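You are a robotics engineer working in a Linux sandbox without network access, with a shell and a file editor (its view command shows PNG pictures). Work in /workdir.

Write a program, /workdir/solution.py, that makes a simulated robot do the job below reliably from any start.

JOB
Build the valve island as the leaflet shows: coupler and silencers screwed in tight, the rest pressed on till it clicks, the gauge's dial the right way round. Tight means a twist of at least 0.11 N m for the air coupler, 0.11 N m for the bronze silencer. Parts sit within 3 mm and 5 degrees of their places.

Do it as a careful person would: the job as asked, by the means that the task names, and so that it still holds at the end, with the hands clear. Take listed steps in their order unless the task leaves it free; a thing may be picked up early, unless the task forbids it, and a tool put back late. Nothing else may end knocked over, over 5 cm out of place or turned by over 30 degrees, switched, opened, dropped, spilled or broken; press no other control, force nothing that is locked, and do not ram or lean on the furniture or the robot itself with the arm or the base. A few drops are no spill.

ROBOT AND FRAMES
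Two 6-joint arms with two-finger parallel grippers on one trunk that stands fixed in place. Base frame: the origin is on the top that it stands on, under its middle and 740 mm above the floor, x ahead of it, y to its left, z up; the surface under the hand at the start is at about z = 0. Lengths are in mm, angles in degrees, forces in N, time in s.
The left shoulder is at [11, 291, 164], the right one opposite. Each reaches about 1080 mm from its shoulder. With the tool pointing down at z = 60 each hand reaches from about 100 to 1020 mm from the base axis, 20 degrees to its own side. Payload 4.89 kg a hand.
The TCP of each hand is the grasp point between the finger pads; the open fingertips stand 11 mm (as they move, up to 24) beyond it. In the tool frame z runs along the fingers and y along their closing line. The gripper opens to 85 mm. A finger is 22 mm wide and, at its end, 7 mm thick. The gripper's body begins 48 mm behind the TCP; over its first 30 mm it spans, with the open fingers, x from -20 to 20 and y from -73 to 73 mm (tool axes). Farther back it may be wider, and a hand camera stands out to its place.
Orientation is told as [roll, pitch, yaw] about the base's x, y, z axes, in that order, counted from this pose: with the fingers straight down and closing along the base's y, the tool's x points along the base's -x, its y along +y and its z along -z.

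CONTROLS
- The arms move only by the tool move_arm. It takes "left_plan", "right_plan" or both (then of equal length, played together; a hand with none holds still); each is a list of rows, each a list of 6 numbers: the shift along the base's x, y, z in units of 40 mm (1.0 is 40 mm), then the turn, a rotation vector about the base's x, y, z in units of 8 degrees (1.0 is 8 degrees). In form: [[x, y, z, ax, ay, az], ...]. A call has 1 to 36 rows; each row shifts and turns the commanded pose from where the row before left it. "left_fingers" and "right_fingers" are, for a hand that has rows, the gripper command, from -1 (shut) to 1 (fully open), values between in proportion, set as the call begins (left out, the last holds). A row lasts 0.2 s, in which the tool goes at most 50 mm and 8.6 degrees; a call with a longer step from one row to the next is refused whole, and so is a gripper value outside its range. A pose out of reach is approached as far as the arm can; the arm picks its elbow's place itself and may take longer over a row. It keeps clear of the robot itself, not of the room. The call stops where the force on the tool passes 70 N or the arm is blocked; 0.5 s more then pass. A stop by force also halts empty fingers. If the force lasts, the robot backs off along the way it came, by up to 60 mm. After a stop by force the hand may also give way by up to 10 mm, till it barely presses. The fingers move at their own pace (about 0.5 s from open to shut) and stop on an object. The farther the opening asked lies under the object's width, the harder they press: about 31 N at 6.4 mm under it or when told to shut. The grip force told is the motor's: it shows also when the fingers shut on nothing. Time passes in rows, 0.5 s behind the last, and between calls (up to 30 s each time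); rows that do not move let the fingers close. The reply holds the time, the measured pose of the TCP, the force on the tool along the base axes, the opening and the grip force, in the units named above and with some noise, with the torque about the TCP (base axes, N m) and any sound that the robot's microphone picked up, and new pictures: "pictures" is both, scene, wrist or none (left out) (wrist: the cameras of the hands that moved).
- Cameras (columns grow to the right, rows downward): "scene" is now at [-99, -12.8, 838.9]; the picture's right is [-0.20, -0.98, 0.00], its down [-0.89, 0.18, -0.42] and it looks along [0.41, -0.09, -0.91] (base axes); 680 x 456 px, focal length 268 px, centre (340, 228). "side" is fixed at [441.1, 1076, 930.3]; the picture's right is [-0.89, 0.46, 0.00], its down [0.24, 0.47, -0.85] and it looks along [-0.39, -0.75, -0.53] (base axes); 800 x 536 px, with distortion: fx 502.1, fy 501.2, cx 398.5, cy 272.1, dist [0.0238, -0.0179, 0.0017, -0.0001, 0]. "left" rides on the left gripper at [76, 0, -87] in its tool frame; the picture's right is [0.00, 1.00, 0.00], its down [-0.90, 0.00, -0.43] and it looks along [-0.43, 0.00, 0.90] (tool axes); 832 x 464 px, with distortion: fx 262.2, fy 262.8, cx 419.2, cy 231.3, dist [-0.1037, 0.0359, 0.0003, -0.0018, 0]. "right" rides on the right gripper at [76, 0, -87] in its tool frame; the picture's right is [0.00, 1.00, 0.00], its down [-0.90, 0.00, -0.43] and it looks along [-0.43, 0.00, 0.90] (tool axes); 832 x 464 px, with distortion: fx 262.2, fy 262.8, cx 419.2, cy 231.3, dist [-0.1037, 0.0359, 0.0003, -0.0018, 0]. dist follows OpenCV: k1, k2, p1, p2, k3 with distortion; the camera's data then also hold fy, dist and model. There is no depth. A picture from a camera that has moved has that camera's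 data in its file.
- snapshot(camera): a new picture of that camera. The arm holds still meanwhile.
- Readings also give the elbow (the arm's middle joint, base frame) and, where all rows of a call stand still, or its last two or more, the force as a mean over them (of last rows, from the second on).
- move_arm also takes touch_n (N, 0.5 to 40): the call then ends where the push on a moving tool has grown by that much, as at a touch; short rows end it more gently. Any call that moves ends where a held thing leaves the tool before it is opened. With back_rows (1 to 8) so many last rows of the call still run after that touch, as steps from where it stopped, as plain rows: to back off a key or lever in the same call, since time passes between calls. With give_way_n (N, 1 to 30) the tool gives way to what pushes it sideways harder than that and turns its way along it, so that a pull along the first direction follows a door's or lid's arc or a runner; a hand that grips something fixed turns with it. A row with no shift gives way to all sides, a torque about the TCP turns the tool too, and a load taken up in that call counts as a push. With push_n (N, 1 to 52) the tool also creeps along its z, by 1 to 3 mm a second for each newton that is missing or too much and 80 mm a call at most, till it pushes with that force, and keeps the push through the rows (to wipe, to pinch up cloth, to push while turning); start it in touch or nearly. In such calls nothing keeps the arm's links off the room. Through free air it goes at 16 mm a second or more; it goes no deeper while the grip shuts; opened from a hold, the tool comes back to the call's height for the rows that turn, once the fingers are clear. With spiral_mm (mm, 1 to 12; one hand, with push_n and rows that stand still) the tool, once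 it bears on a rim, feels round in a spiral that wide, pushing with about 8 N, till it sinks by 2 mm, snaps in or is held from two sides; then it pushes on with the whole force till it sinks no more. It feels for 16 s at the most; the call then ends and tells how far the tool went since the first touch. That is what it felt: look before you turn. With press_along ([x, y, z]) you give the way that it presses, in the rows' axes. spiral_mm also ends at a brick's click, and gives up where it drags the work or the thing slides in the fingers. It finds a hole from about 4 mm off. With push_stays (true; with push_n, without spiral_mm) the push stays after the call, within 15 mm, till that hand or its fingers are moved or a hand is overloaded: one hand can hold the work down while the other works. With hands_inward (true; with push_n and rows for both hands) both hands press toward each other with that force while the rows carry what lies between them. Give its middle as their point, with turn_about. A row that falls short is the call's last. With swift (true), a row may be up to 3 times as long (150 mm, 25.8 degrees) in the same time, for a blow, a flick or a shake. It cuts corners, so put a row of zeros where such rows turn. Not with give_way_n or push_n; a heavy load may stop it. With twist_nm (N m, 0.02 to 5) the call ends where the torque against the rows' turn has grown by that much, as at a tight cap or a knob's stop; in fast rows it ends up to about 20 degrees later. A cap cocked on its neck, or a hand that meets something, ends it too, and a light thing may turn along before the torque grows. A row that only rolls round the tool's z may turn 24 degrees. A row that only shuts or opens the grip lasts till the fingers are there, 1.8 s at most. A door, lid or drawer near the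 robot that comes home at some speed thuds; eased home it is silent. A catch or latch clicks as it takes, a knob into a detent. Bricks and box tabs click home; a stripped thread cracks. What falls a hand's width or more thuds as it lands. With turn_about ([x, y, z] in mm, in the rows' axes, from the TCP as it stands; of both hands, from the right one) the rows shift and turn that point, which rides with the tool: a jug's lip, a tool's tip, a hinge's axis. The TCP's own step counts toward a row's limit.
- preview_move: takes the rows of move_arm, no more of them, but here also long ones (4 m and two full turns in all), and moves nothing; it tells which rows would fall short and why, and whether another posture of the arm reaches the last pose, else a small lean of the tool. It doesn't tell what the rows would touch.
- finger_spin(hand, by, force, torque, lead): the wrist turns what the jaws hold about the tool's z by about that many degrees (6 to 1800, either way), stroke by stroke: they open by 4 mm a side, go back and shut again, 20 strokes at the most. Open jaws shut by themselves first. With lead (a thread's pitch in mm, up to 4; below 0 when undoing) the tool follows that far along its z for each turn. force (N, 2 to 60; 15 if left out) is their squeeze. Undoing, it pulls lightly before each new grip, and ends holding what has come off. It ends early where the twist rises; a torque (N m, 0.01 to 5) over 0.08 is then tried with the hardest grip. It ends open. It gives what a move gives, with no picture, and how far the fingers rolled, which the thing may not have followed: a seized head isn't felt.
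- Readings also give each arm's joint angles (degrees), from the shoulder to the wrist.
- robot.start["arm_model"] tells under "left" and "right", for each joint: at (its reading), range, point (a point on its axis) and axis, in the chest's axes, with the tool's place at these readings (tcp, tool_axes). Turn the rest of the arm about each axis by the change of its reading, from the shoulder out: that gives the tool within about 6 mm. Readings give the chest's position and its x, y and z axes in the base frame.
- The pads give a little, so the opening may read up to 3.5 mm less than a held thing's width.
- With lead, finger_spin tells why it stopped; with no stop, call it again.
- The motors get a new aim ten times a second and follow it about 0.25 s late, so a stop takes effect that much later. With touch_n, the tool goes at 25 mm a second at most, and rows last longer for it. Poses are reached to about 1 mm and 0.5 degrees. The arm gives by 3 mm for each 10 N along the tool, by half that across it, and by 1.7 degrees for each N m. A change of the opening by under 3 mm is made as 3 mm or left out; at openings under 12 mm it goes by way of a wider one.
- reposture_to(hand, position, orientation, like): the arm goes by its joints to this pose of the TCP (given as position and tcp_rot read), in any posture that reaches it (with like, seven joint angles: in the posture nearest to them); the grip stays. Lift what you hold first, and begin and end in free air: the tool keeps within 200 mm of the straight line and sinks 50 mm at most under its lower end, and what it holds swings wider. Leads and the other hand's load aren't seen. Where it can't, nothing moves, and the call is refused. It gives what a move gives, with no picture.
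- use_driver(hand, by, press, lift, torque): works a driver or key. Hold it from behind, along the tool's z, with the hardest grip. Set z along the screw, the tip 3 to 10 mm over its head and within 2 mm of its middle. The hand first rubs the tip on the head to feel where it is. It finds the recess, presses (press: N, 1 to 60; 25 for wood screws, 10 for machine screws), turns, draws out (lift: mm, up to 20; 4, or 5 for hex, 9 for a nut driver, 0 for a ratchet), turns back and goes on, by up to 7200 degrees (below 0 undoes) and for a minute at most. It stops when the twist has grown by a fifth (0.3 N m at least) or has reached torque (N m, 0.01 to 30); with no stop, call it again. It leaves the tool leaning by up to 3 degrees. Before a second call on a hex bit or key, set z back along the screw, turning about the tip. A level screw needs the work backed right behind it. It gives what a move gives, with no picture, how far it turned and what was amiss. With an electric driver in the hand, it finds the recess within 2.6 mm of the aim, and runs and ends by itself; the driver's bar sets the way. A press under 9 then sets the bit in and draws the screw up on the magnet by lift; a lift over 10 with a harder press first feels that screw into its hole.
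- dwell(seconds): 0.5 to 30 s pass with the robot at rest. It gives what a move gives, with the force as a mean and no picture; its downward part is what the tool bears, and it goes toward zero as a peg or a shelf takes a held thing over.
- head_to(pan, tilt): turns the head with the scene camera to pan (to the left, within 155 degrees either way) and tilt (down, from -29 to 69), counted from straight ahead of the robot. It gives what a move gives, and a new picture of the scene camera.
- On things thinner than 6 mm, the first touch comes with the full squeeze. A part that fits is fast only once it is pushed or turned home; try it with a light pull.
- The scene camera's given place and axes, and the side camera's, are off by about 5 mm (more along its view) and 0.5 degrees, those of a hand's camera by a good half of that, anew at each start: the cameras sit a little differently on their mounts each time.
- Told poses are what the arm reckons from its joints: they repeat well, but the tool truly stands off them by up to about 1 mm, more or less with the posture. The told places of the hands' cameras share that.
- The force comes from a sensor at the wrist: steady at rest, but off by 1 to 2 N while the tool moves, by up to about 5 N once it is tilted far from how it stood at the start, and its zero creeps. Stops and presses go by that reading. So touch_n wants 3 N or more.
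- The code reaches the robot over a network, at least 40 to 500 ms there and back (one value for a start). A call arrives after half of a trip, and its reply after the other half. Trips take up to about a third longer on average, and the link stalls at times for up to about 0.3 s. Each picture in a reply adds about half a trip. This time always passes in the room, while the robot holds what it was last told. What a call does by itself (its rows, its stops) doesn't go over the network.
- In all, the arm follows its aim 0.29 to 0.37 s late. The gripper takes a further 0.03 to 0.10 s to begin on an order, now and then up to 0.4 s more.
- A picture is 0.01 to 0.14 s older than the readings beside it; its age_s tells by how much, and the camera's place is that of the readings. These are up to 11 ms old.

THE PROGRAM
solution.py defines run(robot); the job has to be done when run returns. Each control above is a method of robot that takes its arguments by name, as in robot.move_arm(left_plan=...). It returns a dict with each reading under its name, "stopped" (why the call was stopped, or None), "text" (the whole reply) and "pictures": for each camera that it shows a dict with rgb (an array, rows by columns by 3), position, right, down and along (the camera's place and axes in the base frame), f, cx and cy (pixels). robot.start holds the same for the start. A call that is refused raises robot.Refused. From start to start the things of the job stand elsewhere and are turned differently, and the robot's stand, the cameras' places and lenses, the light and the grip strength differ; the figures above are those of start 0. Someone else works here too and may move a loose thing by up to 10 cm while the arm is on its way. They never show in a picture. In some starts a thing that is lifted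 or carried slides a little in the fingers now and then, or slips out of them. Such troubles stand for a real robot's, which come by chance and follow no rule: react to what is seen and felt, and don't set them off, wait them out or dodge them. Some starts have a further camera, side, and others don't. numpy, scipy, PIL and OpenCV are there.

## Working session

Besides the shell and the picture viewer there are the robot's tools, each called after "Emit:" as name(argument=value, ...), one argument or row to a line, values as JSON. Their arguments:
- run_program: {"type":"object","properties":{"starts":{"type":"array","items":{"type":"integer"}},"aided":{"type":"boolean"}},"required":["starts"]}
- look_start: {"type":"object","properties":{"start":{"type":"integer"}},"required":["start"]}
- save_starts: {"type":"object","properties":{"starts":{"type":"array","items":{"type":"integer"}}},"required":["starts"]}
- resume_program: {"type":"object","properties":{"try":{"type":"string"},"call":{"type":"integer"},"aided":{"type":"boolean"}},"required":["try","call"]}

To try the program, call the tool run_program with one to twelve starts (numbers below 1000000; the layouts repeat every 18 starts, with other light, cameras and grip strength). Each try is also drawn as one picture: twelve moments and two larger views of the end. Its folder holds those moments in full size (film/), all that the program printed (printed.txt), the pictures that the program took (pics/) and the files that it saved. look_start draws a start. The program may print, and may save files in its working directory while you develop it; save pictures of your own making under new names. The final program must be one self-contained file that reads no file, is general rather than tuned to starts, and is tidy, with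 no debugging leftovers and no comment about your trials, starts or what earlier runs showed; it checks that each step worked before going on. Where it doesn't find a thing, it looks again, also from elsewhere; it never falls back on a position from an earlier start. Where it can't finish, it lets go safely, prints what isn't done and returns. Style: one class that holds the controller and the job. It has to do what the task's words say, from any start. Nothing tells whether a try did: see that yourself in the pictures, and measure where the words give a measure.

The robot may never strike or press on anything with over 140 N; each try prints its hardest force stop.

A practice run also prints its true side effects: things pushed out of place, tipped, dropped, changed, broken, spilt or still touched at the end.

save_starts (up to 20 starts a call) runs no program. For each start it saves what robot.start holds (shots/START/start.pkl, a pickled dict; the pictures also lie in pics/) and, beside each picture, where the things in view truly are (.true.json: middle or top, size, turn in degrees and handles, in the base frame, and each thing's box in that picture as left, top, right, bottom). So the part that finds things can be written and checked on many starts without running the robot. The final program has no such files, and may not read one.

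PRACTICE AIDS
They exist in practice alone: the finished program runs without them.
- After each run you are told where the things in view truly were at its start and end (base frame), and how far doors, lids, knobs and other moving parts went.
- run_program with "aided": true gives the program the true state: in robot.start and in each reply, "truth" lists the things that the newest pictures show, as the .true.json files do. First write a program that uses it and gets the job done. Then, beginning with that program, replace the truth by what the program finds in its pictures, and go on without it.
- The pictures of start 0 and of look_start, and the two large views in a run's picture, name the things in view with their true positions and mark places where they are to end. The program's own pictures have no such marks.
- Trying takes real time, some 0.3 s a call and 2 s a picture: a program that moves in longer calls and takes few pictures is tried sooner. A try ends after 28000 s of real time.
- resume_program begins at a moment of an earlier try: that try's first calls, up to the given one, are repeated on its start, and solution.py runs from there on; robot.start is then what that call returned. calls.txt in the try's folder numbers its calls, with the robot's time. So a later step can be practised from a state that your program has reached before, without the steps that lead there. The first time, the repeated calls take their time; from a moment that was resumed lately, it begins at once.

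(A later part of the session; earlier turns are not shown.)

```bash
    share[DULL] = np.maximum(neutral, above(-light, 0.7, 0.2) * (1 - share[BRONZE:].max(0)))
    share[SINTER] = share[BRONZE] * (0.68 + 0.32 * above(red, 0.49, 0.04))
    share[BRASS] = share[BRONZE] * (1 - 0.32 * above(red, 0.51, 0.04))
    metal = np.clip(60 * light + 60, 0, 255).astype(np.uint8)
    metal = cv2.medianBlur(metal, int(20000 / view.pose[2, 3]) | 1) / 60 - 1
    share[WHITE] = neutral * np.where(known.fixture, above(light - metal, 0.15, 0.08), above(light, 0.4, 0.2))
    view.heeded = np.tile(~known.hidden, (len(COLOURS), 1, 1))
    view.heeded[[GREY, WHITE, DULL]] &= ~known.fixture
    view.heeded[BLACK] &= ~known.fixture | known.bright
    most = np.where(view.heeded, 1, 0.3 * np.equal(COLOURS, WHITE)[:, None, None])
    least = np.where(known.fixture, -0.3, -1)
    view.votes = np.where(known.hidden, 0, least + (most - least) * share).astype(np.float32)
    view.open, view.redness, view.light = ~known.hidden, red, light


def shows(view, point):
    """Whether a point, with some room round it, lies in the voting part of a view."""
    around = np.vstack([(0, 0, 0), lattice((-14, 14), (-14, 14), (15,))])
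    where = np.round(pixels(view, point + around)).astype(int)
    return (where >= 0).all() and (where < view.open.shape[::-1]).all() and view.open[tuple(where[0, ::-1])]


def cut_out(view, point, kind, size=160):
    """The votes round a part's place as a small view of their own."""
    around = pixels(view, point + (0.8 * kind.height + 14) * np.concatenate([np.eye(3), -np.eye(3)]))
    middle = pixels(view, point)
    zoom = size / 2 / np.abs(around - middle).max()
    warp = np.column_stack([zoom * np.eye(2), size / 2 - zoom * middle])
    return Record(pose=view.pose, lens=np.vstack([warp, [0, 0, 1]]) @ view.lens, weight=1 / zoom ** 2,
                  votes=[cv2.warpAffine(votes, warp, (size, size)) for votes in view.votes],
                  heeded=[cv2.warpAffine(mask.view(np.uint8), warp, (size, size)) for mask in view.heeded])


def outlines(view, kind, pose):
    """A part's pieces as seen in a view, nearest first, each with the mask of the pixels that show it."""
    eye = (place_of(view.pose) - place_of(pose)) @ pose[:3, 2]
    free = np.ones(view.votes[0].shape, np.uint8)
    for piece in sorted(kind.pieces, key=lambda piece: max(piece.low[2] - eye, eye - piece.high[2])):
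        hull = cv2.convexHull(np.round(16 * pixels(view, carried(pose, piece.points))).astype(np.int32))
        left = cv2.fillConvexPoly(free.copy(), hull, 0, shift=4)
        yield piece, free - left
        free = left


def silhouette(view, kind, pose):
    return sum(mask for _, mask in outlines(view, kind, pose))


def support(cuts, kind, state):
    """The sum of the votes for a part in a state, in pixels."""
    pose = part_pose(kind, state)
    return sum(cut.weight * cv2.mean(cut.votes[piece.colour], mask)[0] * cv2.countNonZero(mask)
               for cut in cuts for piece, mask in outlines(cut, kind, pose))


def refine(cuts, kind, state, free, stride=2.5):
    """Adjusts the free numbers of a part's state to the votes: (support, state)."""
    steps = np.diag(stride * np.array([1, 1, 1, 3, 3, 3]))[list(free)]
    options = {"xatol": 0.04, "fatol": np.inf, "maxfev": 50 * len(steps),
               "initial_simplex": np.vstack([np.eye(len(steps)), [-0.4] * len(steps)])}
    fit = minimize(lambda x: -support(cuts, kind, state + x @ steps), np.zeros(len(steps)),
                   method="Nelder-Mead", options=options)
    return -fit.fun, state + fit.x @ steps


def find_hub(view, middle):
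    """The middle of the dark hub of an upright gauge's dial that shows near a point."""
    patch = plane((-4, -4), (4.1, 4.1), 0, 0.25)
    for _ in range(2):
        red = sample(view, view.rgb[..., 0], middle + patch).astype(float)
        darkness = np.maximum(0.6 * red.min() + 0.4 * np.median(red) - red, 0) * (length(patch) < 4)
        middle = middle + np.average(patch.reshape(-1, 3), 0, darkness.ravel() + 1e-9)
    return middle


def find_needle(views, pose):
    """Which way the red needle of an upright gauge points, and how clearly all the views show it."""
    rays = np.linspace(4.5, 11.5, 12)[:, None, None] * heading(np.arange(360))
    dials = [(view, find_hub(view, place_of(pose) + GAUGE.height * UP) + rays) for view in views]
    redness = np.array([sample(view, view.redness, dial).mean(0) for view, dial in dials])
    redness = (redness - np.median(redness, 1, keepdims=True)).min(0)
    near = redness.argmax() + np.arange(-20, 21)
    weights = np.maximum(redness[near % 360] - redness.max() / 3, 0)
    bright = min(np.mean(sample(view, view.light, dial) > 0.3) for view, dial in dials) > 0.7
    return np.average(near, weights=weights + 1e-9), bright * (redness.max() - np.quantile(redness, 0.88))


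def likeness(views, kind, pose):
    """How well a pose explains the views, up to 1: its own pixels agree, and those round it don't."""
    upright = pose[2, 2] > 0.99
    if upright and kind is GAUGE:
        return min(4.5 * find_needle(views, pose)[1], 1)
    # A standing fitting's side mirrors the mat, and its collar may glare in one view.
    key_alone = upright and kind is FITTING
    if key_alone and len(views) > 1:
        return max(likeness([view], kind, pose) for view in views)
    look = min(kind.looks, key=lambda look: min(abs(rest[0] - tilt_of(pose)) for rest in look.rests))
    votes, area, key_votes, key_area, whole_area, around = 0.0, 1e-9, 0.0, 1e-9, 0.0, []
    for view in views:
        cut = cut_out(view, place_of(pose @ shift(z=kind.height / 2)), kind)
        for piece, mask in outlines(cut, kind, pose):
            counted = cut.heeded[piece.colour][mask > 0].sum() * cut.weight
            given = cut.votes[piece.colour][mask > 0].sum() * cut.weight
            if piece.colour == look.key.colour or not key_alone:
                votes, area = votes + given, area + counted
            if piece.colour == look.key.colour:
                key_votes, key_area = key_votes + given, key_area + counted
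        whole = silhouette(cut, kind, pose)
        whole_area += cv2.countNonZero(whole) * cut.weight
        ring = cv2.dilate(whole, np.ones((25, 25))) - cv2.dilate(whole, np.ones((11, 11)))
        around.append(cv2.mean(np.maximum(cut.votes[look.key.colour], 0), ring)[0])
    return min(votes / max(area, 0.4 * whole_area), key_votes / key_area + 0.15, 1.1 - 1.5 * min(around))


def hints(view, kind, look, manifold):
    """For each patch of a look's key colour in a view: the states in which the part may rest there."""
    origin = place_of(view.pose)
    size = np.sort(look.key.high - look.key.low)[1] * view.lens[0, 0] / origin[2]
    patches = cv2.GaussianBlur(np.maximum(view.votes[look.key.colour], 0), (0, 0), size / 3.5)
    peaks = patches >= np.maximum(cv2.dilate(patches, np.ones((int(size) | 1,) * 2)), look.faintest)
    states = np.array([[0, 0, height, yaw, tilt, roll] for tilt, roll, height in look.rests
                       for yaw in ((0,) if kind.round and not tilt % 180 else range(0, 360, 20))], float)
    marks = np.concatenate([carried(part_pose(kind, state), look.marks) for state in states])
    states = np.repeat(states, len(look.marks), 0)
    for row, column in np.argwhere(peaks):
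        ray = rays_through(view, column, row)
        ray /= ray[2]
        levels = [top.pose[2, 3] for top in placed(manifold, TOPS)
                  if distance_to([top], origin + ray * (top.pose[2, 3] + 10 - origin[2])) < 14]
        for level in [0] + levels:
            offsets = origin + ray * (marks[:, 2:] + level - origin[2]) - marks
            yield states + np.pad(offsets, ((0, 0), (0, 3)))


def seeds_among(states, cut, kind):
    """The few states that a cut-out bears out best, none of them like another."""
    scores = np.array([support([cut], kind, state) for state in states])
    area = cut.weight * cv2.countNonZero(silhouette(cut, kind, part_pose(kind, states[scores.argmax()])))
    seeds = []
    for k in np.argsort(-scores):
        new = all((np.abs(wrapped(states[k] - seed))[3:] > (70, 1, 1)).any() for seed in seeds)
        if new and scores[k] > max(scores.max() - 0.3 * area, -0.15 * area):
            seeds.append(states[k])
    return seeds[:4]


def fit_part(views, kind, states, fixture, others, in_hole):
    """The part that the best of some starting states lead to, or None if the views don't bear it out."""
    def room_round(state, boxes):
        return distance_to(boxes, carried(part_pose(kind, state), kind.points)).min()

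    def belief(fit):
        # A valve hardly ever rests on its end.
        score, (*_, tilt, roll) = fit
        return score * (0.85 if not kind.round and tilt == 90 and roll % 180 == 0 else 1)

    cuts = [cut_out(view, states[:, :3].mean(0), kind) for view in views]
    fits = [refine(cuts, kind, seed, (0, 1) if kind.round and not seed[4] % 180 else (0, 1, 3))
            for seed in seeds_among(states, cuts[0], kind)]
    if not fits:
        return None
    score, state = max(fits, key=belief)
    if kind.round and state[4] == 90:
        # A round part may well lie the other way round.
        fits += [refine(cuts, kind, state + [0, 0, 0, about, 0, 0], (0, 1, 3)) for about in (0, 180)]
        score, state = max(fits, key=belief)
    if likeness(views, kind, part_pose(kind, state)) < 0.1:
        return None
    if kind is GAUGE and not state[4]:
        state[3] = find_needle(views, part_pose(kind, state))[0] - NEEDLE_BEARING
    elif len(views) > 1 and not in_hole and room_round(state, fixture + others) < 3:
        # What touches something else may lean on it.
        free = range(5 if kind.round else 6)
        starts = [seed + [0, 0, 3, 0, lean, 0] for _, seed in fits if seed[4] for lean in (-30, 10)]
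        leaning = max((refine(cuts, kind, start, free, 3) for start in starts + [state]), key=belief)
        leaning = refine(cuts, kind, leaning[1], free)
        if leaning[0] > 1.02 * score and (np.abs(leaning[1] - state)[4:] > 6).any():
            score, state = leaning
    misplaced = length(state[:2] - states[0, :2]) > 3 if in_hole else room_round(state, fixture) < -7
    if misplaced:
        return None
    nearness = sum(length(state[:3] * LEVEL - place_of(view.pose)) ** -2 for view in views)
    return make_part(kind, part_pose(kind, state), views=views, score=score / nearness)


def candidates(views, manifold, kind, look, taken, wanted):
    """The parts with one look that the views may show outside the boxes that are taken, the best first."""
    groups = [(length(states[0, :3] - place_of(view.pose)), states)
              for view in views for states in hints(view, kind, look, manifold)]
    groups = [(states, False) for _, states in sorted(groups, key=lambda group: group[0])]
    holes = carried(manifold, kind.holes)
    if look is kind.looks[0]:
        middles = holes + (kind.height / 2 - kind.sinks) * UP
        groups += [(np.array([[*middle, 0, 0, 0]]), True) for middle in middles]
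    parts, tried = [], []
    for states, in_hole in groups:
        point = states[:, :3].mean(0)
        seeing = [view for view in views if shows(view, point)]
        seeing.sort(key=lambda view: length(point - place_of(view.pose)))
        new = in_hole or all(length(point - other) >= 7 for other in tried)
        if seeing and new and wanted(point) and distance_to(taken, point) > 2:
            tried.append(point)
            part = fit_part(seeing[:3], kind, states, placed(manifold, FIXTURE), taken, in_hole)
            # Nothing stands on top of a hole.
            if part is not None and (length(holes - place_of(part.pose)) >= 4.5).all():
                parts.append(part)
    return sorted(parts, key=lambda part: -part.score)


def find_parts(views, manifold, kinds, strayed, wanted, least):
    """The loose parts of some kinds that the views show at wanted points, with at least some likeness.

    One kind may have strayed and lie in any way. The pixels of a part that is found vote no more.
    """
    looks = [(kind, kind.looks[0]) for kind in kinds]
    looks += [(kind, look) for kind in kinds if kind is strayed for look in kind.looks[1:]]
    found = []
    for kind, look in looks:
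        for part in candidates(views, manifold, kind, look, solids_of(found), wanted):
            if distance_to(solids_of(found), middle_of(part)) <= 2:
                continue
            part.likeness = likeness(part.views, kind, part.pose)
            if part.likeness > least:
                found.append(part)
                for view in views:
                    view.votes[:, cv2.dilate(silhouette(view, kind, part.pose), np.ones((3, 3))) > 0] = -0.2
    return found


EOF
```

```text
(no output)
```

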